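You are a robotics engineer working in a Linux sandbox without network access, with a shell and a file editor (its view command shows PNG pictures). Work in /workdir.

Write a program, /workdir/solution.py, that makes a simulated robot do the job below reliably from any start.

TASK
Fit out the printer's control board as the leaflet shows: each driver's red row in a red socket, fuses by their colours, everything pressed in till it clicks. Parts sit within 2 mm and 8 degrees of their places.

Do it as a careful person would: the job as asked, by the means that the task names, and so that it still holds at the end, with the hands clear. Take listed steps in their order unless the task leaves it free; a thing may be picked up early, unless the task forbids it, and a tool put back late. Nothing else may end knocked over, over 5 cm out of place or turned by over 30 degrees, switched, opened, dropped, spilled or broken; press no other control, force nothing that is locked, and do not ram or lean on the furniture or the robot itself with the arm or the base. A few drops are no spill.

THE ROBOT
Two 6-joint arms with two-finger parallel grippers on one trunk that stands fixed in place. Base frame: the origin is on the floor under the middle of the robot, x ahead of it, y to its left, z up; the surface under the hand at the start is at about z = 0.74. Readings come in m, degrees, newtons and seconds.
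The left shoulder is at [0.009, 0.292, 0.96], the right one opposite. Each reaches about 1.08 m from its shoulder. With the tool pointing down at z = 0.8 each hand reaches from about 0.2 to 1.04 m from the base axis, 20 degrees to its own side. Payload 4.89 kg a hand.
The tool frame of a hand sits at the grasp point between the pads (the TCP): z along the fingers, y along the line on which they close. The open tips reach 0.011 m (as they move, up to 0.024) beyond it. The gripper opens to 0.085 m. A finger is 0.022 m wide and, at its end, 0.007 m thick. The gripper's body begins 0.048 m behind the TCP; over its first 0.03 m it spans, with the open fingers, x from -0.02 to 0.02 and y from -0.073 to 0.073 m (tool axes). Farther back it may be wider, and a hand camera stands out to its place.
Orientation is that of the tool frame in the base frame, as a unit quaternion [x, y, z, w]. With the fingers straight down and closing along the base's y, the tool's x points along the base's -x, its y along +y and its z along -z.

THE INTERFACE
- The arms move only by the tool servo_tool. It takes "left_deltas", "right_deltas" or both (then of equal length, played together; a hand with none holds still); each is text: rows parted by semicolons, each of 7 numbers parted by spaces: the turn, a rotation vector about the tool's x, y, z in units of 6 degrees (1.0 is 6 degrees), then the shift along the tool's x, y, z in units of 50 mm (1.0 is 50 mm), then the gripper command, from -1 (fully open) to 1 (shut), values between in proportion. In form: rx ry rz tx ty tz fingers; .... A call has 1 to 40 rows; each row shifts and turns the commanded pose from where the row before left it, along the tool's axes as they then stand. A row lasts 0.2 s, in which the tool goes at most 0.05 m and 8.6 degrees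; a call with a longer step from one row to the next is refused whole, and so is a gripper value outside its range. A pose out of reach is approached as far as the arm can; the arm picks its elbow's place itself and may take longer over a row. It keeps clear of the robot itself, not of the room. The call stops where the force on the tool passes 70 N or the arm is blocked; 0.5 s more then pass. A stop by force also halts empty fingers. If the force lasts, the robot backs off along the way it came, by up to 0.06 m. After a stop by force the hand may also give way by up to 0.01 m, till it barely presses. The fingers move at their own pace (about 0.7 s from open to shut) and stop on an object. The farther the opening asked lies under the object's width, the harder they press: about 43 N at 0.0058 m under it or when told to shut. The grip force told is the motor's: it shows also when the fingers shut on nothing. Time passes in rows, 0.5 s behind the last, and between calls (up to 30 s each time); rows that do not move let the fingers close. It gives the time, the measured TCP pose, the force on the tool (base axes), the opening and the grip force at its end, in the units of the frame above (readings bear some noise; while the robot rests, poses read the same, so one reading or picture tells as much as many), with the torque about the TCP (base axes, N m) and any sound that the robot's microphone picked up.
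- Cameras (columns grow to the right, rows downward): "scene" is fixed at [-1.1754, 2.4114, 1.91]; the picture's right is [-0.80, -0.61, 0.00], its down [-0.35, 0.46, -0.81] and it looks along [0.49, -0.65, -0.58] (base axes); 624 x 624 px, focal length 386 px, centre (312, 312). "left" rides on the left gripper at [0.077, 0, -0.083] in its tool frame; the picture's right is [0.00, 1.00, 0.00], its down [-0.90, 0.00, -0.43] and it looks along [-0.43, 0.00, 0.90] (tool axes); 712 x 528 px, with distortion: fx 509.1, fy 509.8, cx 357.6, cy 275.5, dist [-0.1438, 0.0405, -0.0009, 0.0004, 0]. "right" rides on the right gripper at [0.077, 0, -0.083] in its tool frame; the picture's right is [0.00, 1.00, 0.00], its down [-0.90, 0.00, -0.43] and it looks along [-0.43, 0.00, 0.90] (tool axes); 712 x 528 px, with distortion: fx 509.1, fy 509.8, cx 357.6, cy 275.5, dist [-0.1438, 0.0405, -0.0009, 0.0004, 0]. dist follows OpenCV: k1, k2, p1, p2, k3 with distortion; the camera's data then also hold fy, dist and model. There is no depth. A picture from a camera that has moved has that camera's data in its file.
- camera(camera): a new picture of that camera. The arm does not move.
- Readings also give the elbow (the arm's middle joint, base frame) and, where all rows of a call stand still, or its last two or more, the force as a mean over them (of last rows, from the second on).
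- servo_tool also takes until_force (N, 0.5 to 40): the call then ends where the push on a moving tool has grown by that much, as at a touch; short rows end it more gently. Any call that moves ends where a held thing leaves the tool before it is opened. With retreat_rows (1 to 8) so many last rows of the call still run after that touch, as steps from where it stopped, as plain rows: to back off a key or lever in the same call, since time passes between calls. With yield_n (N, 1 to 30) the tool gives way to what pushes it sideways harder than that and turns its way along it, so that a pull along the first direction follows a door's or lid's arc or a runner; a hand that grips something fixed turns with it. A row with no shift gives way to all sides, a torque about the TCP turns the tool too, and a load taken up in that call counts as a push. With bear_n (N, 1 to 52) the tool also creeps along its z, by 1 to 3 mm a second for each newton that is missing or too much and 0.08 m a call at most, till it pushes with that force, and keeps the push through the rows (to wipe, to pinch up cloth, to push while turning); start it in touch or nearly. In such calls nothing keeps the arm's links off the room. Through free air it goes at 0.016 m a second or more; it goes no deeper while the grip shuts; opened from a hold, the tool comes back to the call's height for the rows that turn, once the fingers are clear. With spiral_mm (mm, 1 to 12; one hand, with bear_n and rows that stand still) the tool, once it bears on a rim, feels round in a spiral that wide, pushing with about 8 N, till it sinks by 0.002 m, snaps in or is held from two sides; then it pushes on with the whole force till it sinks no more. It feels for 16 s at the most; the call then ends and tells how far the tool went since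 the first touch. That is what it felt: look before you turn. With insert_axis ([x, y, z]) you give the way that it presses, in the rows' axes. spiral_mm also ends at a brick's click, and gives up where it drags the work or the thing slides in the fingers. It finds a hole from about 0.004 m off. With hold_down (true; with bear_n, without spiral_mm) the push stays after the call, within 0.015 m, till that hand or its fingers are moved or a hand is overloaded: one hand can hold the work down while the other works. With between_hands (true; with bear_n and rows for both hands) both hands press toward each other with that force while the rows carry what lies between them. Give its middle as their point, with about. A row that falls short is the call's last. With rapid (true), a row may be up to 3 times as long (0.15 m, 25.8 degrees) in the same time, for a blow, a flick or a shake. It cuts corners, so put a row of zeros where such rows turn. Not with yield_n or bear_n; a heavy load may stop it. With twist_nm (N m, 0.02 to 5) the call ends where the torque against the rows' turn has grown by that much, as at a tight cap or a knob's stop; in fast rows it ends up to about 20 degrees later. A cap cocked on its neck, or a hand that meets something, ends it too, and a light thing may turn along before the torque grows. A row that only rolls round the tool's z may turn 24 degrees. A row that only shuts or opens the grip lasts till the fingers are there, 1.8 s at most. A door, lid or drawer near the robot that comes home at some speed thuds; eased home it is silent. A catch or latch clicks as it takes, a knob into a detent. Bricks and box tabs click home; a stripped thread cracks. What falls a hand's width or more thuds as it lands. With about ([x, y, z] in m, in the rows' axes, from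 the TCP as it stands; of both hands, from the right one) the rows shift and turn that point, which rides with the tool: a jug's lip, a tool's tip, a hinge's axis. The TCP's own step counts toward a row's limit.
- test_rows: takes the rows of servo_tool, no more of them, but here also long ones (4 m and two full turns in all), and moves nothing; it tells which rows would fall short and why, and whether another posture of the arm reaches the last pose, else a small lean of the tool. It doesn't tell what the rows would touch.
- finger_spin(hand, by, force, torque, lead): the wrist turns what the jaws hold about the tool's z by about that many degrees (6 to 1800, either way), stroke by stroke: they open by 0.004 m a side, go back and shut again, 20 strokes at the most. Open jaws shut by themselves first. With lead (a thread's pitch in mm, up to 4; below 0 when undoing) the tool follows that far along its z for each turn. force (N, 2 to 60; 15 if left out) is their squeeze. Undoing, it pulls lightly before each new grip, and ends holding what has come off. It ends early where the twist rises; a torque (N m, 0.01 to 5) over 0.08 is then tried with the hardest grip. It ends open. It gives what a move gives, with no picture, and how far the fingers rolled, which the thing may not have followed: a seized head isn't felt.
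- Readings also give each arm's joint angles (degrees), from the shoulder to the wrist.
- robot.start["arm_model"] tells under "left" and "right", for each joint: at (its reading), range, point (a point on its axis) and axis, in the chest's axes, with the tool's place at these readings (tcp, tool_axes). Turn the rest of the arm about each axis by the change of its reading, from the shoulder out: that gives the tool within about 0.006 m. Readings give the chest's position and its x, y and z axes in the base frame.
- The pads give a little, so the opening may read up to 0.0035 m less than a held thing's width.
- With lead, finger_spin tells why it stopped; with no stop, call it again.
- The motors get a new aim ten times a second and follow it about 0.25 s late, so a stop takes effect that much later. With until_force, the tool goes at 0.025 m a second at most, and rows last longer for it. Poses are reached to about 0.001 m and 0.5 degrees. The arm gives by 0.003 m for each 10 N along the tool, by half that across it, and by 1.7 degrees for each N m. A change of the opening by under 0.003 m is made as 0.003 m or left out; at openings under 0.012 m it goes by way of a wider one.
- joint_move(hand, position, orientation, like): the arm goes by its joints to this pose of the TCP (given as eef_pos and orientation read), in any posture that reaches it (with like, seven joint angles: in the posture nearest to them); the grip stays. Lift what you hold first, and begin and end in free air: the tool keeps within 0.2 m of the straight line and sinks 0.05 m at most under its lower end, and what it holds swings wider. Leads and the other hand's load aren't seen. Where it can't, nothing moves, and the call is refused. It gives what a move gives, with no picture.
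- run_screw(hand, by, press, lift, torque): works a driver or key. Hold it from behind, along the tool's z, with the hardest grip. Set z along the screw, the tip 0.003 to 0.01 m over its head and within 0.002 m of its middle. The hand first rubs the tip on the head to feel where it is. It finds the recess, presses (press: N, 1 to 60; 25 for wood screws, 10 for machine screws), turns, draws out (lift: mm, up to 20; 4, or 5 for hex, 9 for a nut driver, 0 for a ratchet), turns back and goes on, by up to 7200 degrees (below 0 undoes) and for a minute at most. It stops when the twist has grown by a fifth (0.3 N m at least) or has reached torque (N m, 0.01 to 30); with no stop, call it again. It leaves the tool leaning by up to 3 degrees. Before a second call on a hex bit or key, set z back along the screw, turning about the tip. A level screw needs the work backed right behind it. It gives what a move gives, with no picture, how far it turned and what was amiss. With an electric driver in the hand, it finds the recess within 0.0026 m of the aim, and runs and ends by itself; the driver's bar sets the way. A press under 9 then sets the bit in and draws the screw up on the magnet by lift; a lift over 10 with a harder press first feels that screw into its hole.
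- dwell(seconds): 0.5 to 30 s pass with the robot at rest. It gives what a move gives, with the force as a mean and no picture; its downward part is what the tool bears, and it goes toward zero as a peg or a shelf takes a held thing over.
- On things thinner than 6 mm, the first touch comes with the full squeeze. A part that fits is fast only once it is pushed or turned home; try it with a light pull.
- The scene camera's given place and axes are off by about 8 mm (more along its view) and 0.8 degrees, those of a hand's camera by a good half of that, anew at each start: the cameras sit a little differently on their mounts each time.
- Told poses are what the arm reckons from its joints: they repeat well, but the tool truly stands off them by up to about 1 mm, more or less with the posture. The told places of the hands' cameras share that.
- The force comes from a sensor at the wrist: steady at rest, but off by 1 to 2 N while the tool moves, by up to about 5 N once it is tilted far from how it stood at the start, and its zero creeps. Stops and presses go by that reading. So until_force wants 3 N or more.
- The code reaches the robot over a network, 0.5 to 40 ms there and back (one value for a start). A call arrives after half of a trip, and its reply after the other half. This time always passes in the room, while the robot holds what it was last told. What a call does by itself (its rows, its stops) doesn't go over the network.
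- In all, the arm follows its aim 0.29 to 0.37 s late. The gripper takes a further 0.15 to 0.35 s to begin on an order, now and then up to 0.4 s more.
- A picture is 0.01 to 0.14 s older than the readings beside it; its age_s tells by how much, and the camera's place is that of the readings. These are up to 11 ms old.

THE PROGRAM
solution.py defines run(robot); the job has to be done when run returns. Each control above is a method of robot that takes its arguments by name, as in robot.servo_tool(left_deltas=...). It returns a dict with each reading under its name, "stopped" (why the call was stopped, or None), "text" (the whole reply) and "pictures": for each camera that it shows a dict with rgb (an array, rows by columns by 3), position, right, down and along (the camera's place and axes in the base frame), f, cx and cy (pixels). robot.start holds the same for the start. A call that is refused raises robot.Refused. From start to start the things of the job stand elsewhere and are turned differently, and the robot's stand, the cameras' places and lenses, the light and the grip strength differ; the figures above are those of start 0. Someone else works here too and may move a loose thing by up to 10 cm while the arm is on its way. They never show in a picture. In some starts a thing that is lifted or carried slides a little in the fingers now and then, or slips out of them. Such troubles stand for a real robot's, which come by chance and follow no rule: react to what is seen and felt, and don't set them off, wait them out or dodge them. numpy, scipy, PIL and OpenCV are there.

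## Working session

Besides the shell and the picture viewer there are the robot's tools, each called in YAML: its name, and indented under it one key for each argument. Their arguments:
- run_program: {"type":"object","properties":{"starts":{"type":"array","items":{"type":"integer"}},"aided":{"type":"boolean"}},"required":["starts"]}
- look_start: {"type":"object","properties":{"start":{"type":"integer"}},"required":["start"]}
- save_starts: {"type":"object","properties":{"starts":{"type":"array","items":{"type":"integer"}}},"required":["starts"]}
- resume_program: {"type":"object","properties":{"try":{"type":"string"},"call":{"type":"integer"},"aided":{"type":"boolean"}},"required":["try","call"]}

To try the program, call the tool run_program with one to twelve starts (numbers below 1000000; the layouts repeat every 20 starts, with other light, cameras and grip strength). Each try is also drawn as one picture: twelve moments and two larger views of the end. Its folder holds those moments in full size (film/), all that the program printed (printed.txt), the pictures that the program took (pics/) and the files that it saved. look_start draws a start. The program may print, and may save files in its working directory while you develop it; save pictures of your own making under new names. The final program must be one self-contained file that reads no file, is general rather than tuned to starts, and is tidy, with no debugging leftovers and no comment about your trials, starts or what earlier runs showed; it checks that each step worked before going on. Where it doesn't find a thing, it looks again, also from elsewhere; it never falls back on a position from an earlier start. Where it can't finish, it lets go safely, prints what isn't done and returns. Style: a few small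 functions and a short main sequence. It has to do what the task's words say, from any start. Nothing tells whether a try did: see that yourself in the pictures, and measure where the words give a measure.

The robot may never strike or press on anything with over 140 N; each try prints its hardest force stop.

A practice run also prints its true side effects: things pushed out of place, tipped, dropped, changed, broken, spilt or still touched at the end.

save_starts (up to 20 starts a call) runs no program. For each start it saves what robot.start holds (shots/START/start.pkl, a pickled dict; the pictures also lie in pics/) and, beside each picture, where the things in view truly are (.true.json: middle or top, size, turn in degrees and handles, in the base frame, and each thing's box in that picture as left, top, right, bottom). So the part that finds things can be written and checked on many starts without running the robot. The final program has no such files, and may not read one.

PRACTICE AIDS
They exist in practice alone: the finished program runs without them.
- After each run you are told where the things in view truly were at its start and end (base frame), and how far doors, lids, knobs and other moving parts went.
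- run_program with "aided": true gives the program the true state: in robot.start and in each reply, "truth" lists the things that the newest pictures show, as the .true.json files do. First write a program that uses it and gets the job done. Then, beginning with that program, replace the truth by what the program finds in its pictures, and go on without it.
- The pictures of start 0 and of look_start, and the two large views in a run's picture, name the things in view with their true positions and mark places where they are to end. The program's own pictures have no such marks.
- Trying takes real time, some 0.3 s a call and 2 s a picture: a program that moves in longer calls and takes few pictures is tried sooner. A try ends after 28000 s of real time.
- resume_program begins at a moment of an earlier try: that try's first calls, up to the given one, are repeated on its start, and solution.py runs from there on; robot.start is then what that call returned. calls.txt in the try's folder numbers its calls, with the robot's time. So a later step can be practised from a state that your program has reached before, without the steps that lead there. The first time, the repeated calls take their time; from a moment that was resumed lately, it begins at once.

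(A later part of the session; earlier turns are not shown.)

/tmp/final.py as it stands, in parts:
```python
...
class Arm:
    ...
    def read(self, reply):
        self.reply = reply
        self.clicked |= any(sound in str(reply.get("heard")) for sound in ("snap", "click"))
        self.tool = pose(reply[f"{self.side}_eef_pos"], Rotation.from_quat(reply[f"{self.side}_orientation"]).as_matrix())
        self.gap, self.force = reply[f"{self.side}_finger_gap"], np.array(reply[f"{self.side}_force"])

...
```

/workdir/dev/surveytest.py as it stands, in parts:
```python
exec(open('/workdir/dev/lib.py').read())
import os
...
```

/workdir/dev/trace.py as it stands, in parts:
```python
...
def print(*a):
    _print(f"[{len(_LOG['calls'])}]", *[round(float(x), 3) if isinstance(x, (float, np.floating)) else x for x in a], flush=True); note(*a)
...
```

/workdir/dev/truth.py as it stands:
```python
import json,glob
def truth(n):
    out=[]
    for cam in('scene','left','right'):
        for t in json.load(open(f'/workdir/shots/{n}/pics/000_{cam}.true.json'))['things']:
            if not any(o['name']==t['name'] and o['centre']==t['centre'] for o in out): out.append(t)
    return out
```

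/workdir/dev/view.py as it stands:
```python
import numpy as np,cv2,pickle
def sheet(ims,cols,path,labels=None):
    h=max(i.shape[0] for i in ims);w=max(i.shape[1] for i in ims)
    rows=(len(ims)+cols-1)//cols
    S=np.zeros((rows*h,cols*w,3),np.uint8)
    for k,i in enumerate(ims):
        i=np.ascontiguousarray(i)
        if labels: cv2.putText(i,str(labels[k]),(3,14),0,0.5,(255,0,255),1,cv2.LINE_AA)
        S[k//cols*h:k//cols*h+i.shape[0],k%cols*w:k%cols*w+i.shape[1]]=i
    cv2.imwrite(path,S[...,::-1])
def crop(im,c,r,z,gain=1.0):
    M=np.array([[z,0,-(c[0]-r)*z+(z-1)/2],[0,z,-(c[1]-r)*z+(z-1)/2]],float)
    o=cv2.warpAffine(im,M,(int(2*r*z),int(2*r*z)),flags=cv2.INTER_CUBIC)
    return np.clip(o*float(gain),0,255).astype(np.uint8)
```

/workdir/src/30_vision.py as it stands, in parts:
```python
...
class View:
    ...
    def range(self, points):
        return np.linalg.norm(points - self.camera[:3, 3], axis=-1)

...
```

run_program:
  starts: [100,101,102,103,104,105,106,107,108,109]

```text
start 100: the program ran to its end; ended at 2193 s after 930 calls; force stops 0; side effects: none; picture: runs/045_start100/film.png
truly, at the start (base frame, m): control unit middle [0.875, -0.177, 0.786], turned -94.0 degrees; stepper driver middle [0.713, -0.037, 0.747], turned 156.0 degrees; stepper driver middle [0.707, 0.043, 0.747], turned 89.0 degrees; stepper driver middle [0.778, -0.039, 0.747], turned -31.0 degrees; stepper driver middle [0.929, 0.033, 0.747], turned -46.0 degrees; stepper driver middle [0.751, 0.007, 0.747], turned -98.0 degrees; red fuse middle [0.939, -0.335, 0.742], turned -55.0 degrees; blue fuse middle [0.699, -0.391, 0.742], turned 91.0 degrees; yellow fuse middle [0.877, -0.451, 0.742], turned -150.0 degrees; relay middle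 [0.76, -0.448, 0.748], turned 125.0 degrees; terminal plug middle [0.704, -0.264, 0.746], turned 123.0 degrees; terminal plug middle [0.643, -0.378, 0.746], turned -7.0 degrees; fan mount middle [0.681, -0.164, 0.747], turned 35.0 degrees; red tape gun middle [0.816, 0.209, 0.769], turned 10.0 degrees; fuse rack middle [0.802, -0.32, 0.745], turned -90.0 degrees; shipping carton right bottom flap middle [0.7, 0.415, 0.744], turned to -0.0 degrees (shut 90.0, open 0.0)
truly, at the end (base frame, m): control unit middle [0.875, -0.177, 0.786], turned -94.0 degrees; stepper driver middle [0.896, -0.15, 0.807], turned -94.0 degrees; stepper driver middle [0.898, -0.122, 0.807], turned -94.0 degrees; stepper driver middle [0.893, -0.206, 0.807], turned -94.0 degrees; stepper driver middle [0.891, -0.234, 0.807], turned -94.0 degrees; stepper driver middle [0.895, -0.178, 0.807], turned -94.0 degrees; red fuse middle [0.855, -0.101, 0.805], turned -94.0 degrees; blue fuse middle [0.853, -0.127, 0.805], turned -94.0 degrees; yellow fuse middle [0.851, -0.153, 0.805], turned -94.0 degrees; relay middle [0.847, -0.187, 0.81], turned 86.0 degrees; terminal plug middle [0.838, -0.246, 0.805], turned -94.0 degrees; terminal plug middle [0.84, -0.216, 0.805], turned -94.0 degrees; fan mount middle [0.895, -0.178, 0.833], turned 86.0 degrees; control board leaflet middle [1.083, -0.146, 0.873], turned -92.0 degrees; fuse rack middle [0.802, -0.32, 0.745], turned -90.0 degrees; red tape gun middle [0.816, 0.209, 0.769], turned 10.0 degrees
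truly, parts that move: shipping carton right bottom flap turns from 90 (shut) to 0 (open) degrees: -0 at the start, -0 to -0 on the way, -0 at the end; shipping carton left bottom flap turns from 90 (shut) to 0 (open) degrees: 0 at the start, 0 to 0 on the way, 0 at the end; shipping carton back bottom flap turns from 90 (shut) to 0 (open) degrees: 0 at the start, 0 to 0 on the way, 0 at the end; shipping carton back wall turns from 90 (shut) to 0 (open) degrees: 178 at the start, 178 to 178 on the way, 178 at the end; shipping carton back top flap turns from 90 (shut) to 0 (open) degrees: 0 at the start, 0 to 0 on the way, 0 at the end; shipping carton right wall turns from 90 (shut) to 0 (open) degrees: 2 at the start, 2 to 2 on the way, 2 at the end; shipping carton right top flap turns from 90 (shut) to 0 (open) degrees: -0 at the start, -0 to -0 on the way, -0 at the end
relay: it is not in the fingers
fan mount: it is not in the fingers
All parts have clicked into their seats.

start 101: the program ran to its end; ended at 1743 s after 807 calls; force stops 0; side effects: none; picture: runs/045_start101/film.png
truly, at the start (base frame, m): control unit middle [0.904, -0.174, 0.786], turned 96.0 degrees; stepper driver middle [0.907, -0.023, 0.747], turned 87.0 degrees; stepper driver middle [0.72, 0.062, 0.751], turned 81.0 degrees; stepper driver middle [0.852, 0.003, 0.751], turned -93.0 degrees; stepper driver middle [0.946, 0.026, 0.747], turned 141.0 degrees; stepper driver middle [0.971, -0.04, 0.747], turned -21.0 degrees; red fuse middle [0.927, -0.402, 0.742], turned 27.0 degrees; blue fuse middle [0.706, -0.165, 0.742], turned -59.0 degrees; yellow fuse middle [0.818, -0.417, 0.742], turned -128.0 degrees; relay middle [0.687, -0.334, 0.748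], turned 160.0 degrees; terminal plug middle [0.722, -0.236, 0.746], turned -165.0 degrees; terminal plug middle [0.757, -0.373, 0.746], turned 158.0 degrees; fan mount middle [0.765, -0.115, 0.747], turned -86.0 degrees
truly, at the end (base frame, m): control unit middle [0.904, -0.174, 0.786], turned 96.0 degrees; stepper driver middle [0.884, -0.176, 0.807], turned 96.0 degrees; stepper driver middle [0.89, -0.232, 0.807], turned 96.0 degrees; stepper driver middle [0.887, -0.204, 0.807], turned 96.0 degrees; stepper driver middle [0.881, -0.149, 0.807], turned 96.0 degrees; stepper driver middle [0.878, -0.121, 0.807], turned 97.0 degrees; red fuse middle [0.937, -0.245, 0.805], turned -84.0 degrees; blue fuse middle [0.934, -0.219, 0.805], turned -84.0 degrees; yellow fuse middle [0.932, -0.193, 0.805], turned -84.0 degrees; relay middle [0.93, -0.159, 0.81], turned 97.0 degrees; terminal plug middle [0.931, -0.129, 0.805], turned 96.0 degrees; terminal plug middle [0.928, -0.099, 0.805], turned 96.0 degrees; fan mount middle [0.884, -0.176, 0.833], turned -83.0 degrees; fuse rack middle [0.852, -0.32, 0.745], turned -90.0 degrees; control board leaflet middle [1.148, -0.221, 0.873], turned -79.0 degrees
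truly, parts that move: shipping carton back bottom flap turns from 90 (shut) to 0 (open) degrees: 0 at the start, 0 to 0 on the way, 0 at the end; shipping carton back wall turns from 90 (shut) to 0 (open) degrees: 178 at the start, 178 to 178 on the way, 178 at the end; shipping carton right bottom flap turns from 90 (shut) to 0 (open) degrees: -0 at the start, -0 to -0 on the way, -0 at the end; shipping carton right wall turns from 90 (shut) to 0 (open) degrees: 2 at the start, 2 to 2 on the way, 2 at the end; shipping carton back top flap turns from 90 (shut) to 0 (open) degrees: 0 at the start, 0 to 0 on the way, 0 at the end; shipping carton right top flap turns from 90 (shut) to 0 (open) degrees: -0 at the start, -0 to -0 on the way, -0 at the end
All parts have clicked into their seats.

start 102: the program ran to its end; ended at 1680 s after 812 calls; force stops 0; side effects: none; picture: runs/045_start102/film.png
truly, at the start (base frame, m): control unit middle [0.832, -0.26, 0.786], turned -90.0 degrees; stepper driver middle [0.733, -0.242, 0.747], turned 122.0 degrees; stepper driver middle [0.67, -0.104, 0.747], turned 142.0 degrees; stepper driver middle [0.737, -0.165, 0.747], turned 76.0 degrees; stepper driver middle [0.707, -0.023, 0.751], turned -27.0 degrees; stepper driver middle [0.918, -0.125, 0.747], turned -161.0 degrees; red fuse middle [0.845, -0.526, 0.742], turned -109.0 degrees; blue fuse middle [0.694, -0.37, 0.742], turned -70.0 degrees; yellow fuse middle [0.759, -0.491, 0.742], turned 128.0 degrees; terminal plug middle [0.94, -0.361, 0.746], turned -29.0 degrees; terminal plug middle [0.778, -0.613, 0.746], turned -130.0 degrees; fan mount middle [0.67, -0.24, 0.747], turned -83.0 degrees; red tape gun middle [0.816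, 0.109, 0.769], turned 10.0 degrees
truly, at the end (base frame, m): control unit middle [0.832, -0.26, 0.786], turned -90.0 degrees; stepper driver middle [0.852, -0.26, 0.807], turned -90.0 degrees; stepper driver middle [0.852, -0.204, 0.807], turned -90.0 degrees; stepper driver middle [0.852, -0.288, 0.807], turned -90.0 degrees; stepper driver middle [0.852, -0.232, 0.807], turned -90.0 degrees; stepper driver middle [0.852, -0.316, 0.807], turned -90.0 degrees; red fuse middle [0.807, -0.186, 0.805], turned 90.0 degrees; blue fuse middle [0.807, -0.212, 0.805], turned -90.0 degrees; yellow fuse middle [0.807, -0.238, 0.805], turned -90.0 degrees; relay middle [0.805, -0.272, 0.81], turned -89.0 degrees; terminal plug middle [0.8, -0.332, 0.805], turned -90.0 degrees; terminal plug middle [0.8, -0.302, 0.805], turned -90.0 degrees; fan mount middle [0.852, -0.26, 0.833], turned -90.0 degrees; fuse rack middle [0.802, -0.42, 0.745], turned -90.0 degrees; red tape gun middle [0.816, 0.109, 0.769], turned 10.0 degrees; control board leaflet middle [1.098, -0.353, 0.873], turned -87.0 degrees
truly, parts that move: shipping carton left bottom flap turns from 90 (shut) to 0 (open) degrees: 0 at the start, 0 to 0 on the way, 0 at the end; shipping carton back bottom flap turns from 90 (shut) to 0 (open) degrees: 0 at the start, 0 to 0 on the way, 0 at the end; shipping carton back wall turns from 90 (shut) to 0 (open) degrees: 178 at the start, 178 to 178 on the way, 178 at the end; shipping carton right bottom flap turns from 90 (shut) to 0 (open) degrees: -0 at the start, -0 to -0 on the way, -0 at the end; shipping carton right wall turns from 90 (shut) to 0 (open) degrees: 2 at the start, 2 to 2 on the way, 2 at the end; shipping carton back top flap turns from 90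 (shut) to 0 (open) degrees: 0 at the start, 0 to 0 on the way, 0 at the end; shipping carton right top flap turns from 90 (shut) to 0 (open) degrees: -0 at the start, -0 to -0 on the way, -0 at the end
All parts have clicked into their seats.

start 103: the program ran to its end; ended at 2193 s after 940 calls; force stops 0; side effects: none; picture: runs/045_start103/film.png
truly, at the start (base frame, m): control unit middle [0.836, -0.156, 0.786], turned -81.0 degrees; stepper driver middle [0.736, 0.0, 0.747], turned 63.0 degrees; stepper driver middle [0.657, 0.013, 0.747], turned -158.0 degrees; stepper driver middle [0.926, 0.012, 0.747], turned 93.0 degrees; stepper driver middle [0.729, 0.047, 0.747], turned -67.0 degrees; stepper driver middle [0.793, -0.002, 0.751], turned 83.0 degrees; red fuse middle [0.903, -0.345, 0.742], turned 77.0 degrees; blue fuse middle [0.725, -0.384, 0.742], turned -133.0 degrees; yellow fuse middle [0.894, -0.43, 0.742], turned 131.0 degrees; relay middle [0.686, -0.475, 0.748], turned -178.0 degrees; terminal plug middle [0.77, -0.491, 0.746], turned -164.0 degrees; terminal plug middle [0.937, -0.264, 0.746], turned 0.0 degrees; fan mount middle [0.655, -0.134, 0.747], turned -101.0 degrees; red tape gun middle [0.816, 0.209, 0.769], turned 10.0 degrees; shipping carton right bottom flap middle [0.7, 0.415, 0.744], turned to -0.0 degrees (shut 90.0, open 0.0)
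truly, at the end (base frame, m): control unit middle [0.836, -0.156, 0.786], turned -81.0 degrees; stepper driver middle [0.852, -0.125, 0.807], turned -81.0 degrees; stepper driver middle [0.848, -0.098, 0.807], turned -81.0 degrees; stepper driver middle [0.864, -0.208, 0.807], turned -81.0 degrees; stepper driver middle [0.86, -0.181, 0.807], turned -81.0 degrees; stepper driver middle [0.856, -0.153, 0.807], turned -81.0 degrees; red fuse middle [0.8, -0.086, 0.805], turned 99.0 degrees; blue fuse middle [0.805, -0.112, 0.805], turned -81.0 degrees; yellow fuse middle [0.808, -0.138, 0.805], turned -81.0 degrees; relay middle [0.812, -0.172, 0.81], turned -81.0 degrees; terminal plug middle [0.811, -0.202, 0.805], turned -81.0 degrees; terminal plug middle [0.815, -0.232, 0.805], turned -81.0 degrees; fan mount middle [0.856, -0.153, 0.833], turned 99.0 degrees; fuse rack middle [0.802, -0.32, 0.745], turned -90.0 degrees; control board leaflet middle [1.112, -0.096, 0.873], turned -93.0 degrees; red tape gun middle [0.816, 0.209, 0.769], turned 10.0 degrees
truly, parts that move: shipping carton right bottom flap turns from 90 (shut) to 0 (open) degrees: -0 at the start, -0 to -0 on the way, -0 at the end; shipping carton left bottom flap turns from 90 (shut) to 0 (open) degrees: 0 at the start, 0 to 0 on the way, 0 at the end; shipping carton front bottom flap turns from 90 (shut) to 0 (open) degrees: 0 at the start, 0 to 0 on the way, 0 at the end; shipping carton back bottom flap turns from 90 (shut) to 0 (open) degrees: 0 at the start, 0 to 0 on the way, 0 at the end; shipping carton back wall turns from 90 (shut) to 0 (open) degrees: 178 at the start, 178 to 178 on the way, 178 at the end; shipping carton right wall turns from 90 (shut) to 0 (open) degrees: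 2 at the start, 2 to 2 on the way, 2 at the end; shipping carton back top flap turns from 90 (shut) to 0 (open) degrees: 0 at the start, 0 to 0 on the way, 0 at the end; shipping carton right top flap turns from 90 (shut) to 0 (open) degrees: -0 at the start, -0 to -0 on the way, -0 at the end
driver: it is not in the fingers
driver: it is not in the fingers
red fuse: it is not in the fingers
All parts have clicked into their seats.

start 104: the program ran to its end; ended at 1822 s after 799 calls; force stops 0; side effects: none; picture: runs/045_start104/film.png
truly, at the start (base frame, m): control unit middle [0.845, -0.188, 0.786], turned -105.0 degrees; stepper driver middle [0.745, 0.017, 0.747], turned -107.0 degrees; stepper driver middle [0.65, -0.027, 0.747], turned -82.0 degrees; stepper driver middle [0.908, -0.037, 0.751], turned -83.0 degrees; stepper driver middle [0.858, 0.016, 0.747], turned 109.0 degrees; stepper driver middle [0.765, -0.034, 0.747], turned 148.0 degrees; red fuse middle [0.836, -0.339, 0.745], turned 96.0 degrees; blue fuse middle [0.732, -0.317, 0.744], turned 121.0 degrees; yellow fuse middle [0.753, -0.441, 0.742], turned -40.0 degrees; relay middle [0.785, -0.497, 0.748], turned 140.0 degrees; terminal plug middle [0.922, -0.336, 0.746], turned -109.0 degrees; terminal plug middle [0.926, -0.415, 0.746], turned -155.0 degrees; fan mount middle [0.695, -0.186, 0.747], turned 100.0 degrees; fuse rack middle [0.756, -0.349, 0.745], turned -84.0 degrees
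truly, at the end (base frame, m): control unit middle [0.845, -0.188, 0.786], turned -105.0 degrees; stepper driver middle [0.871, -0.166, 0.807], turned -104.0 degrees; stepper driver middle [0.878, -0.139, 0.807], turned -105.0 degrees; stepper driver middle [0.85, -0.247, 0.807], turned -105.0 degrees; stepper driver middle [0.857, -0.22, 0.807], turned -104.0 degrees; stepper driver middle [0.864, -0.193, 0.807], turned -104.0 degrees; red fuse middle [0.84, -0.11, 0.805], turned -105.0 degrees; blue fuse middle [0.833, -0.135, 0.805], turned -105.0 degrees; yellow fuse middle [0.827, -0.16, 0.805], turned -105.0 degrees; relay middle [0.816, -0.193, 0.81], turned 76.0 degrees; terminal plug middle [0.803, -0.22, 0.805], turned -104.0 degrees; terminal plug middle [0.796, -0.249, 0.805], turned -104.0 degrees; fan mount middle [0.864, -0.193, 0.833], turned -105.0 degrees; control board leaflet middle [1.075, -0.256, 0.873], turned -85.0 degrees; fuse rack middle [0.756, -0.349, 0.745], turned -84.0 degrees; red tape gun middle [0.816, 0.159, 0.769], turned 10.0 degrees
truly, parts that move: shipping carton back bottom flap turns from 90 (shut) to 0 (open) degrees: 0 at the start, 0 to 0 on the way, 0 at the end; shipping carton back wall turns from 90 (shut) to 0 (open) degrees: 178 at the start, 178 to 178 on the way, 178 at the end; shipping carton back top flap turns from 90 (shut) to 0 (open) degrees: 0 at the start, 0 to 0 on the way, 0 at the end; shipping carton right bottom flap turns from 90 (shut) to 0 (open) degrees: -0 at the start, -0 to -0 on the way, -0 at the end; shipping carton right wall turns from 90 (shut) to 0 (open) degrees: 2 at the start, 2 to 2 on the way, 2 at the end; shipping carton right top flap turns from 90 (shut) to 0 (open) degrees: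 -0 at the start, -0 to -0 on the way, -0 at the end
All parts have clicked into their seats.

start 105: the program ran to its end; ended at 2684 s after 1189 calls; force stops 0; side effects: none; picture: runs/045_start105/film.png
truly, at the start (base frame, m): control unit middle [0.684, 0.521, 0.786], turned 96.0 degrees; stepper driver middle [0.558, 0.428, 0.747], turned -113.0 degrees; stepper driver middle [0.42, 0.495, 0.747], turned 52.0 degrees; stepper driver middle [0.523, 0.598, 0.747], turned 34.0 degrees; stepper driver middle [0.457, 0.642, 0.747], turned -99.0 degrees; stepper driver middle [0.596, 0.67, 0.747], turned 88.0 degrees; red fuse middle [0.863, 0.464, 0.742], turned -43.0 degrees; blue fuse middle [0.74, 0.36, 0.745], turned -131.0 degrees; yellow fuse middle [0.842, 0.345, 0.742], turned -135.0 degrees; relay middle [0.924, 0.295, 0.748], turned -88.0 degrees; terminal plug middle [0.631, 0.363, 0.746], turned 172.0 degrees; terminal plug middle [0.817, 0.278, 0.746], turned -116.0 degrees; fan mount middle [0.528, 0.363, 0.747], turned 145.0 degrees; red tape gun middle [0.394, 0.76, 0.769], turned 55.0 degrees
truly, at the end (base frame, m): control unit middle [0.684, 0.521, 0.786], turned 96.0 degrees; fan mount middle [0.528, 0.363, 0.747], turned 145.0 degrees; fuse rack middle [0.758, 0.376, 0.745], turned -45.0 degrees; red tape gun middle [0.394, 0.76, 0.769], turned 55.0 degrees; motor shaft middle [0.432, -0.805, 0.809], turned to -0.0 degrees (shut 0.0, open 360.0); double gear middle [0.566, -0.651, 0.751], turned -135.0 degrees; double gear middle [0.502, -0.714, 0.751], turned -135.0 degrees; output gear middle [0.566, -0.778, 0.76], turned -135.0 degrees; gearbox frame middle [0.392, -0.845, 0.8], turned -135.0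 degrees; control board leaflet middle [0.775, 0.789, 0.873], turned -45.0 degrees
truly, parts that move: motor shaft turns from 0 (shut) to 360 (open) degrees: -0 at the start, -0 to -0 on the way, -0 at the end; shipping carton back bottom flap turns from 90 (shut) to 0 (open) degrees: 0 at the start, 0 to 0 on the way, 0 at the end; shipping carton back wall turns from 90 (shut) to 0 (open) degrees: 178 at the start, 178 to 178 on the way, 178 at the end; shipping carton right bottom flap turns from 90 (shut) to 0 (open) degrees: -0 at the start, -0 to -0 on the way, -0 at the end; shipping carton right wall turns from 90 (shut) to 0 (open) degrees: 2 at the start, 2 to 2 on the way, 2 at the end; shipping carton back top flap turns from 90 (shut) to 0 (open) degrees: 0 at the start, 0 to 0 on the way, 0 at the end; shipping carton right top flap turns from 90 (shut) to 0 (open) degrees: -0 at the start, -0 to -0 on the way, -0 at the end; shipping carton left top flap turns from 90 (shut) to 0 (open) degrees: 0 at the start, 0 to 0 on the way, 0 at the end
plug: it is not in the fingers
fan mount: it is not to be seen
fan mount: it is not to be seen
fan mount: it is not to be seen
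fan mount: it is not to be seen
fan mount: it is not to be seen
fan mount: it is not to be seen
fan mount: it is not to be seen
fan mount: it is not to be seen
fan mount: it is not to be seen
Stopped: the fan mount could not be fitted. Not fitted: fan mount.

start 106: the program ran to its end; ended at 2076 s after 889 calls; force stops 0; side effects: none; picture: runs/045_start106/film.png
truly, at the start (base frame, m): control unit middle [0.832, -0.16, 0.786], turned -90.0 degrees; stepper driver middle [0.648, -0.14, 0.747], turned -143.0 degrees; stepper driver middle [0.805, 0.025, 0.747], turned -84.0 degrees; stepper driver middle [0.927, -0.045, 0.747], turned 88.0 degrees; stepper driver middle [0.712, -0.01, 0.747], turned 135.0 degrees; stepper driver middle [0.875, 0.028, 0.747], turned -85.0 degrees; red fuse middle [0.867, -0.287, 0.744], turned 133.0 degrees; blue fuse middle [0.787, -0.413, 0.742], turned -33.0 degrees; yellow fuse middle [0.784, -0.332, 0.745], turned 46.0 degrees; relay middle [0.953, -0.359, 0.748], turned -31.0 degrees; terminal plug middle [0.639, -0.288, 0.746], turned -64.0 degrees; terminal plug middle [0.651, -0.21, 0.746], turned 86.0 degrees; fan mount middle [0.716, -0.167, 0.747], turned 91.0 degrees; fuse rack middle [0.802, -0.32, 0.745], turned -90.0 degrees; red tape gun middle [0.816, 0.209, 0.769], turned 10.0 degrees
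truly, at the end (base frame, m): control unit middle [0.832, -0.16, 0.786], turned -90.0 degrees; stepper driver middle [0.852, -0.104, 0.807], turned -90.0 degrees; stepper driver middle [0.852, -0.16, 0.807], turned -90.0 degrees; stepper driver middle [0.852, -0.216, 0.807], turned -90.0 degrees; stepper driver middle [0.852, -0.132, 0.807], turned -90.0 degrees; stepper driver middle [0.852, -0.188, 0.807], turned -90.0 degrees; red fuse middle [0.807, -0.086, 0.805], turned 90.0 degrees; blue fuse middle [0.807, -0.112, 0.805], turned -90.0 degrees; yellow fuse middle [0.807, -0.138, 0.805], turned -90.0 degrees; relay middle [0.805, -0.172, 0.81], turned -90.0 degrees; terminal plug middle [0.8, -0.202, 0.805], turned -90.0 degrees; terminal plug middle [0.8, -0.232, 0.805], turned -90.0 degrees; fan mount middle [0.852, -0.16, 0.833], turned -90.0 degrees; fuse rack middle [0.802, -0.32, 0.745], turned -90.0 degrees; red tape gun middle [0.816, 0.209, 0.769], turned 10.0 degrees; control board leaflet middle [1.135, -0.136, 0.873], turned -98.0 degrees
truly, parts that move: shipping carton left bottom flap turns from 90 (shut) to 0 (open) degrees: 0 at the start, 0 to 0 on the way, 0 at the end; shipping carton back bottom flap turns from 90 (shut) to 0 (open) degrees: 0 at the start, 0 to 0 on the way, 0 at the end; shipping carton back wall turns from 90 (shut) to 0 (open) degrees: 178 at the start, 178 to 178 on the way, 178 at the end; shipping carton back top flap turns from 90 (shut) to 0 (open) degrees: 0 at the start, 0 to 0 on the way, 0 at the end; shipping carton right bottom flap turns from 90 (shut) to 0 (open) degrees: -0 at the start, -0 to -0 on the way, -0 at the end; shipping carton right wall turns from 90 (shut) to 0 (open) degrees: 2 at the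 start, 2 to 2 on the way, 2 at the end; shipping carton right top flap turns from 90 (shut) to 0 (open) degrees: -0 at the start, -0 to -0 on the way, -0 at the end
red fuse: it is not in the fingers
All parts have clicked into their seats.

start 107: the program ran to its end; ended at 1855 s after 831 calls; force stops 0; side effects: none; picture: runs/045_start107/film.png
truly, at the start (base frame, m): control unit middle [0.85, -0.171, 0.786], turned 76.0 degrees; stepper driver middle [0.696, -0.007, 0.747], turned -124.0 degrees; stepper driver middle [0.739, 0.007, 0.747], turned 94.0 degrees; stepper driver middle [0.794, -0.018, 0.747], turned -120.0 degrees; stepper driver middle [0.83, 0.056, 0.747], turned -73.0 degrees; stepper driver middle [0.947, 0.003, 0.747], turned 138.0 degrees; red fuse middle [0.854, -0.404, 0.742], turned -14.0 degrees; blue fuse middle [0.685, -0.339, 0.742], turned 97.0 degrees; yellow fuse middle [0.796, -0.414, 0.742], turned 9.0 degrees; relay middle [0.908, -0.391, 0.748], turned 47.0 degrees; terminal plug middle [0.936, -0.342, 0.746], turned 3.0 degrees; terminal plug middle [0.721, -0.427, 0.746], turned 70.0 degrees; fan mount middle [0.669, -0.174, 0.747], turned -99.0 degrees; red tape gun middle [0.816, 0.209, 0.769], turned 10.0 degrees; fuse rack middle [0.802, -0.32, 0.745], turned -90.0 degrees
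truly, at the end (base frame, m): control unit middle [0.85, -0.171, 0.786], turned 76.0 degrees; stepper driver middle [0.817, -0.221, 0.807], turned 76.0 degrees; stepper driver middle [0.824, -0.193, 0.807], turned 76.0 degrees; stepper driver middle [0.831, -0.166, 0.807], turned 76.0 degrees; stepper driver middle [0.838, -0.139, 0.807], turned 76.0 degrees; stepper driver middle [0.845, -0.112, 0.807], turned 76.0 degrees; red fuse middle [0.856, -0.249, 0.805], turned -104.0 degrees; blue fuse middle [0.862, -0.224, 0.805], turned 76.0 degrees; yellow fuse middle [0.869, -0.199, 0.805], turned 76.0 degrees; relay middle [0.879, -0.166, 0.81], turned 76.0 degrees; terminal plug middle [0.899, -0.109, 0.805], turned 76.0 degrees; terminal plug middle [0.892, -0.138, 0.805], turned 76.0 degrees; fan mount middle [0.831, -0.166, 0.833], turned 76.0 degrees; control board leaflet middle [1.108, -0.098, 0.873], turned -89.0 degrees; fuse rack middle [0.802, -0.32, 0.745], turned -90.0 degrees; red tape gun middle [0.816, 0.209, 0.769], turned 10.0 degrees
truly, parts that move: shipping carton left bottom flap turns from 90 (shut) to 0 (open) degrees: 0 at the start, 0 to 0 on the way, 0 at the end; shipping carton back bottom flap turns from 90 (shut) to 0 (open) degrees: 0 at the start, 0 to 0 on the way, 0 at the end; shipping carton back wall turns from 90 (shut) to 0 (open) degrees: 178 at the start, 178 to 178 on the way, 178 at the end; shipping carton right bottom flap turns from 90 (shut) to 0 (open) degrees: -0 at the start, -0 to -0 on the way, -0 at the end; shipping carton right wall turns from 90 (shut) to 0 (open) degrees: 2 at the start, 2 to 2 on the way, 2 at the end; shipping carton back top flap turns from 90 (shut) to 0 (open) degrees: 0 at the start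, 0 to 0 on the way, 0 at the end; shipping carton right top flap turns from 90 (shut) to 0 (open) degrees: -0 at the start, -0 to -0 on the way, -0 at the end
All parts have clicked into their seats.

start 108: the program ran to its end; ended at 1961 s after 873 calls; force stops 0; side effects: none; picture: runs/045_start108/film.png
truly, at the start (base frame, m): control unit middle [0.846, -0.16, 0.786], turned -90.0 degrees; stepper driver middle [0.78, 0.023, 0.747], turned -5.0 degrees; stepper driver middle [0.838, 0.023, 0.747], turned -177.0 degrees; stepper driver middle [0.744, -0.027, 0.747], turned 167.0 degrees; stepper driver middle [0.898, 0.014, 0.747], turned 137.0 degrees; stepper driver middle [0.958, -0.001, 0.747], turned -74.0 degrees; red fuse middle [0.808, -0.386, 0.742], turned -19.0 degrees; blue fuse middle [0.644, -0.25, 0.742], turned -97.0 degrees; yellow fuse middle [0.9, -0.336, 0.745], turned -80.0 degrees; relay middle [0.639, -0.354, 0.748], turned -130.0 degrees; terminal plug middle [0.828, -0.467, 0.746], turned -50.0 degrees; terminal plug middle [0.72, -0.438, 0.746], turned -68.0 degrees; fan mount middle [0.675, -0.071, 0.747], turned 89.0 degrees; fuse rack middle [0.871, -0.316, 0.745], turned -80.0 degrees
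truly, at the end (base frame, m): control unit middle [0.846, -0.16, 0.786], turned -90.0 degrees; stepper driver middle [0.866, -0.132, 0.807], turned -89.0 degrees; stepper driver middle [0.866, -0.16, 0.807], turned -90.0 degrees; stepper driver middle [0.866, -0.104, 0.807], turned -90.0 degrees; stepper driver middle [0.866, -0.188, 0.807], turned -90.0 degrees; stepper driver middle [0.866, -0.216, 0.807], turned -89.0 degrees; red fuse middle [0.821, -0.086, 0.805], turned 90.0 degrees; blue fuse middle [0.821, -0.112, 0.805], turned -90.0 degrees; yellow fuse middle [0.821, -0.138, 0.805], turned -90.0 degrees; relay middle [0.819, -0.172, 0.81], turned -89.0 degrees; terminal plug middle [0.814, -0.232, 0.805], turned -89.0 degrees; terminal plug middle [0.814, -0.202, 0.805], turned -89.0 degrees; fan mount middle [0.866, -0.16, 0.833], turned -89.0 degrees; fuse rack middle [0.871, -0.316, 0.745], turned -80.0 degrees; control board leaflet middle [1.111, -0.138, 0.873], turned -92.0 degrees; red tape gun middle [0.816, 0.209, 0.769], turned 10.0 degrees
truly, parts that move: shipping carton left bottom flap turns from 90 (shut) to 0 (open) degrees: 0 at the start, 0 to 0 on the way, 0 at the end; shipping carton front bottom flap turns from 90 (shut) to 0 (open) degrees: 0 at the start, 0 to 0 on the way, 0 at the end; shipping carton back bottom flap turns from 90 (shut) to 0 (open) degrees: 0 at the start, 0 to 0 on the way, 0 at the end; shipping carton back wall turns from 90 (shut) to 0 (open) degrees: 178 at the start, 178 to 178 on the way, 178 at the end; shipping carton right bottom flap turns from 90 (shut) to 0 (open) degrees: -0 at the start, -0 to -0 on the way, -0 at the end; shipping carton right wall turns from 90 (shut) to 0 (open) degrees: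 2 at the start, 2 to 2 on the way, 2 at the end; shipping carton back top flap turns from 90 (shut) to 0 (open) degrees: 0 at the start, 0 to 0 on the way, 0 at the end; shipping carton right top flap turns from 90 (shut) to 0 (open) degrees: -0 at the start, -0 to -0 on the way, -0 at the end
driver: it is not in the fingers
All parts have clicked into their seats.

start 109: the program ran to its end; ended at 1907 s after 863 calls; force stops 0; side effects: none; picture: runs/045_start109/film.png
truly, at the start (base frame, m): control unit middle [0.871, -0.145, 0.786], turned 88.0 degrees; stepper driver middle [0.731, -0.167, 0.747], turned -68.0 degrees; stepper driver middle [0.837, 0.01, 0.747], turned 37.0 degrees; stepper driver middle [0.671, -0.098, 0.747], turned -25.0 degrees; stepper driver middle [0.95, 0.068, 0.747], turned 162.0 degrees; stepper driver middle [0.899, 0.027, 0.747], turned 10.0 degrees; red fuse middle [0.743, -0.226, 0.742], turned 137.0 degrees; blue fuse middle [0.736, -0.44, 0.742], turned 142.0 degrees; yellow fuse middle [0.794, -0.298, 0.745], turned 157.0 degrees; relay middle [0.921, -0.304, 0.748], turned -78.0 degrees; terminal plug middle [0.786, -0.485, 0.746], turned -101.0 degrees; terminal plug middle [0.89, -0.412, 0.746], turned -75.0 degrees; fan mount middle [0.667, -0.301, 0.747], turned -93.0 degrees; red tape gun middle [0.816, 0.209, 0.769], turned 10.0 degrees
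truly, at the end (base frame, m): control unit middle [0.871, -0.145, 0.786], turned 88.0 degrees; stepper driver middle [0.851, -0.173, 0.807], turned 88.0 degrees; stepper driver middle [0.851, -0.145, 0.807], turned 88.0 degrees; stepper driver middle [0.85, -0.201, 0.807], turned 88.0 degrees; stepper driver middle [0.853, -0.089, 0.807], turned 88.0 degrees; stepper driver middle [0.852, -0.117, 0.807], turned 88.0 degrees; red fuse middle [0.895, -0.22, 0.805], turned 88.0 degrees; blue fuse middle [0.895, -0.194, 0.805], turned 88.0 degrees; yellow fuse middle [0.896, -0.168, 0.805], turned 88.0 degrees; relay middle [0.899, -0.134, 0.81], turned 89.0 degrees; terminal plug middle [0.905, -0.105, 0.805], turned 88.0 degrees; terminal plug middle [0.906, -0.074, 0.805], turned 88.0 degrees; fan mount middle [0.851, -0.145, 0.833], turned -92.0 degrees; fuse rack middle [0.802, -0.32, 0.745], turned -90.0 degrees; control board leaflet middle [1.115, -0.213, 0.873], turned -80.0 degrees; red tape gun middle [0.816, 0.209, 0.769], turned 10.0 degrees
truly, parts that move: shipping carton left bottom flap turns from 90 (shut) to 0 (open) degrees: 0 at the start, 0 to 0 on the way, 0 at the end; shipping carton back bottom flap turns from 90 (shut) to 0 (open) degrees: 0 at the start, 0 to 0 on the way, 0 at the end; shipping carton back wall turns from 90 (shut) to 0 (open) degrees: 178 at the start, 178 to 178 on the way, 178 at the end; shipping carton right bottom flap turns from 90 (shut) to 0 (open) degrees: -0 at the start, -0 to -0 on the way, -0 at the end; shipping carton right wall turns from 90 (shut) to 0 (open) degrees: 2 at the start, 2 to 2 on the way, 2 at the end; shipping carton back top flap turns from 90 (shut) to 0 (open) degrees: 0 at the start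, 0 to 0 on the way, 0 at the end; shipping carton right top flap turns from 90 (shut) to 0 (open) degrees: -0 at the start, -0 to -0 on the way, -0 at the end
All parts have clicked into their seats.
```

```bash
cd /workdir; ls runs/045_start105 | head; ls runs/045_start105/pics | wc -l; ls runs/045_start105/pics | tail -4; cat dev/lib.py | head -90; tail -5 runs/045_start105/calls.txt | cut -c1-250
```

```text
calls.txt
film
film.png
pics
printed.txt
solution.py
526
993_left.json
993_left.png
998_left.json
998_left.png
import glob,sys,pickle,time,json
sys.path.insert(0,'/workdir/dev')
_src=''.join(open(f).read() for f in sorted(glob.glob('/workdir/src/[0-9]*.py')))
open('/tmp/sol_cat.py','w').write(_src)
exec(compile(_src,'/tmp/sol_cat.py','exec'))
from view import sheet,crop
from truth import truth
np.set_printoptions(precision=2,suppress=True,linewidth=170)
CAM=pose([0.077,0,-0.083],axes(np.array([-0.43,0,0.9028]),Y))
def told_pose(picture): return pose(picture["position"], axes(picture["along"], np.array(picture["right"])))
def mkview(p,mount,gap=0.085,lens=CAM,tool=None):
    v=View(p,told_pose(p)@inverse(lens) if tool is None else tool,lens,mount,gap);v.raw=p['rgb'];return v
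def overlay(v,things,z=2,c=None,r=None,gain=None,scene=(),fingers=False):
    im=np.clip(v.rgb*(gain or 170),0,255).astype(np.uint8)
    if c is None: o=np.zeros(2);im=cv2.resize(im,None,fx=z,fy=z,interpolation=cv2.INTER_CUBIC if z>=1 else cv2.INTER_AREA)
    else: o=np.array(c)-r;im=crop(im,c,r,z)
    for th in list(things)+[v.fingers]*fingers:
        P=th.shape.outline[0] if th is v.fingers else find_edges(v,th,2,[s for s in scene if s is not th])[0]
        for u in (v.project(apply(th.pose,P))-o)*z+(z-1)/2:
            if 0<=u[0]<im.shape[1]-1 and 0<=u[1]<im.shape[0]-1: im[int(round(u[1])),int(round(u[0]))]=(0,255,255) if th is v.fingers else (255,0,255)
    return im
PAL=np.array([(200,200,200),(0,0,0),(255,0,0),(255,140,0),(255,255,0),(0,200,0),(0,80,255)],np.uint8)
def show(th): return f"{getattr(th.shape,'name','thing')} {th.middle*1e3} tilt {angle(th.pose[:3,2],Z):.1f} xz {th.pose[2,0]:.2f} yz {th.pose[2,1]:.2f} yaw {bearing(th.pose[:3,2 if abs(th.pose[2,2])<.7 else 0]):.1f} low {th.corners[:,2].min()*1e3-740:.1f}"
VERBOSE=[False]
def note(*a):
    if VERBOSE[0]: print(*[round(float(x), 3) if isinstance(x, (float, np.floating)) else x for x in a])
def keep(*a,**k): pass
class Run:
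    def __init__(s,name):
        s.dir=glob.glob(f'/workdir/runs/{name}*')[0];s.log=pickle.load(open(s.dir+'/trace.pkl','rb'));s.calls=s.log['calls'];s.ns=[v['n'] for v in s.log['views']]
        s.start=int(s.dir.split('start')[1].split('_')[0])
    def view(s,n,mount=None):
        v=[v for v in s.log['views'] if v['n']==n][0];f=sorted([f for f in glob.glob(s.dir+'/pics/*.png') if '/000_' not in f],key=lambda f:int(f.split('/')[-1].split('_')[0]))[s.ns.index(n)]
        p=json.load(open(f[:-3]+'json'));p['rgb']=cv2.imread(f)[...,::-1].copy()
        w=mkview(p,v['mount'] if mount is None else mount,v['gap'],v['lens'],v.get('tool'));w.n=n;return w
    def things(s,tag,before=10**9):
        n=[n for n in s.log['notes'] if n[1]==tag and n[0]<=before][-1];by={p.name:p for p in PARTS}
        return [Thing(by.get(nm) or Shape(b),T) for nm,b,T in n[2]]
1185 2663.8 s camera
1186 2666.1 s servo_tool
1187 2667.2 s dwell
1188 2667.2 s camera
1189 2684.3 s servo_tool
```

View /workdir/runs/045_start105/film.png

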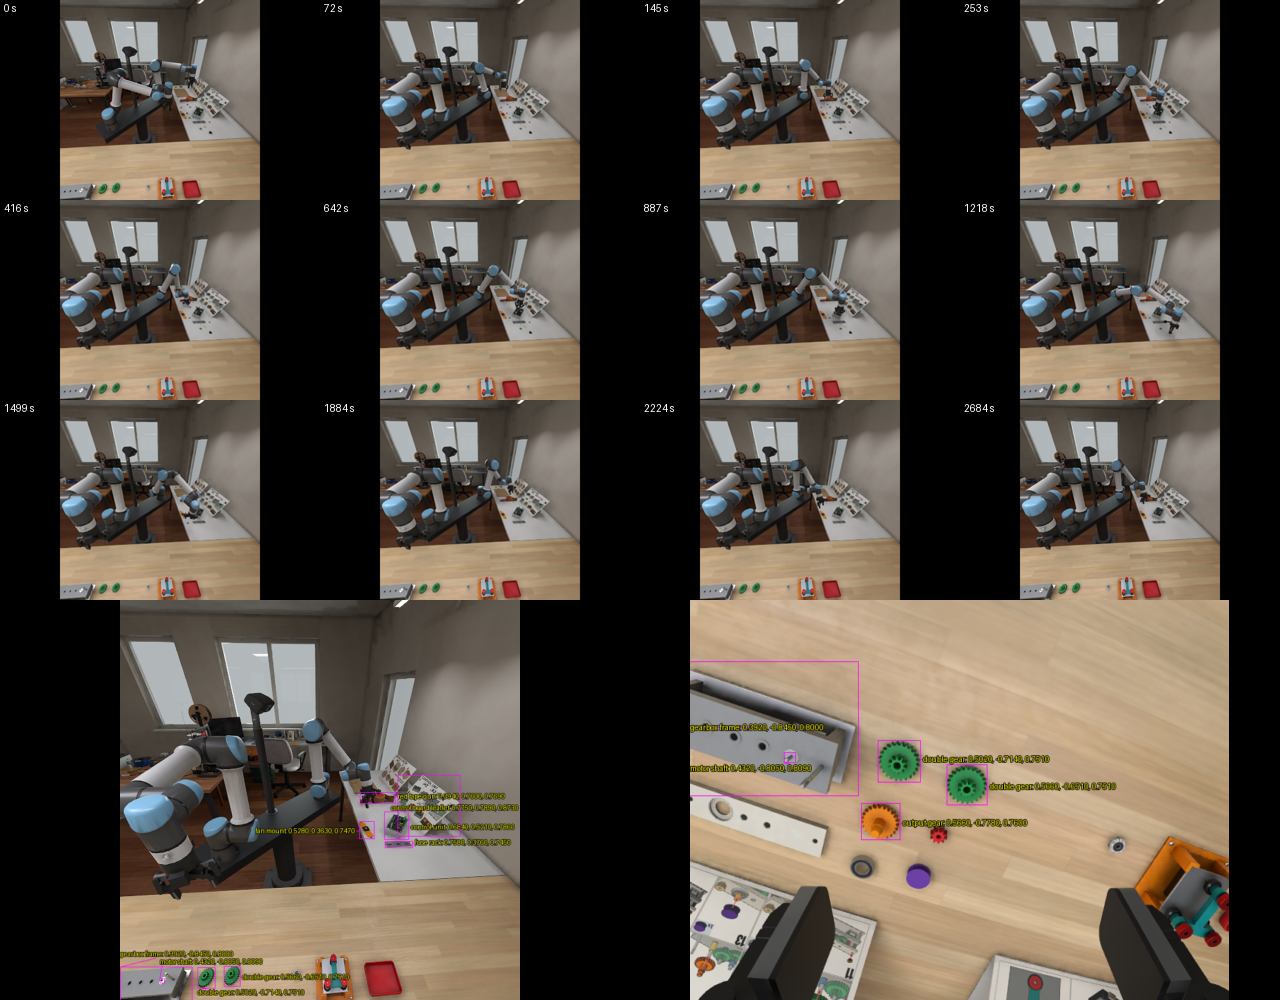

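```bash
cd /workdir; cat dev/view.py | head -30; python3 - <<'P'
exec(open('/workdir/dev/lib.py').read())
fs=sorted([f for f in glob.glob('runs/045_start105/pics/*.png') if '/000_' not in f],key=lambda f:int(f.split('/')[-1].split('_')[0]))
print([f.split('/')[-1][:-4] for f in fs[-30:]])
ims=[]
for f in fs[-20:]:
    im=cv2.resize(cv2.imread(f),None,fx=.45,fy=.45,interpolation=cv2.INTER_AREA);cv2.putText(im,f.split('/')[-1][:-4],(5,15),0,.5,(0,0,255),1);ims.append(im)
cv2.imwrite('v/105a.png',np.vstack([np.hstack(ims[i:i+5]) for i in range(0,20,5)]))
P
```

```text
import numpy as np,cv2,pickle
def sheet(ims,cols,path,labels=None):
    h=max(i.shape[0] for i in ims);w=max(i.shape[1] for i in ims)
    rows=(len(ims)+cols-1)//cols
    S=np.zeros((rows*h,cols*w,3),np.uint8)
    for k,i in enumerate(ims):
        i=np.ascontiguousarray(i)
        if labels: cv2.putText(i,str(labels[k]),(3,14),0,0.5,(255,0,255),1,cv2.LINE_AA)
        S[k//cols*h:k//cols*h+i.shape[0],k%cols*w:k%cols*w+i.shape[1]]=i
    cv2.imwrite(path,S[...,::-1])
def crop(im,c,r,z,gain=1.0):
    M=np.array([[z,0,-(c[0]-r)*z+(z-1)/2],[0,z,-(c[1]-r)*z+(z-1)/2]],float)
    o=cv2.warpAffine(im,M,(int(2*r*z),int(2*r*z)),flags=cv2.INTER_CUBIC)
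    return np.clip(o*float(gain),0,255).astype(np.uint8)
['1161_left', '1164_left', '1169_left', '1172_left', '1175_left', '1178_left', '1181_left', '1184_left', '1187_left', '1190_left', '1193_left', '1196_left', '1199_left', '1202_left', '1205_left', '1208_left', '1212_left', '1215_left', '1218_left', '1221_left', '1225_left', '1228_left', '1231_left', '1234_left', '1237_left', '1240_left', '1243_left', '1246_left', '1249_left', '1252_left']
```

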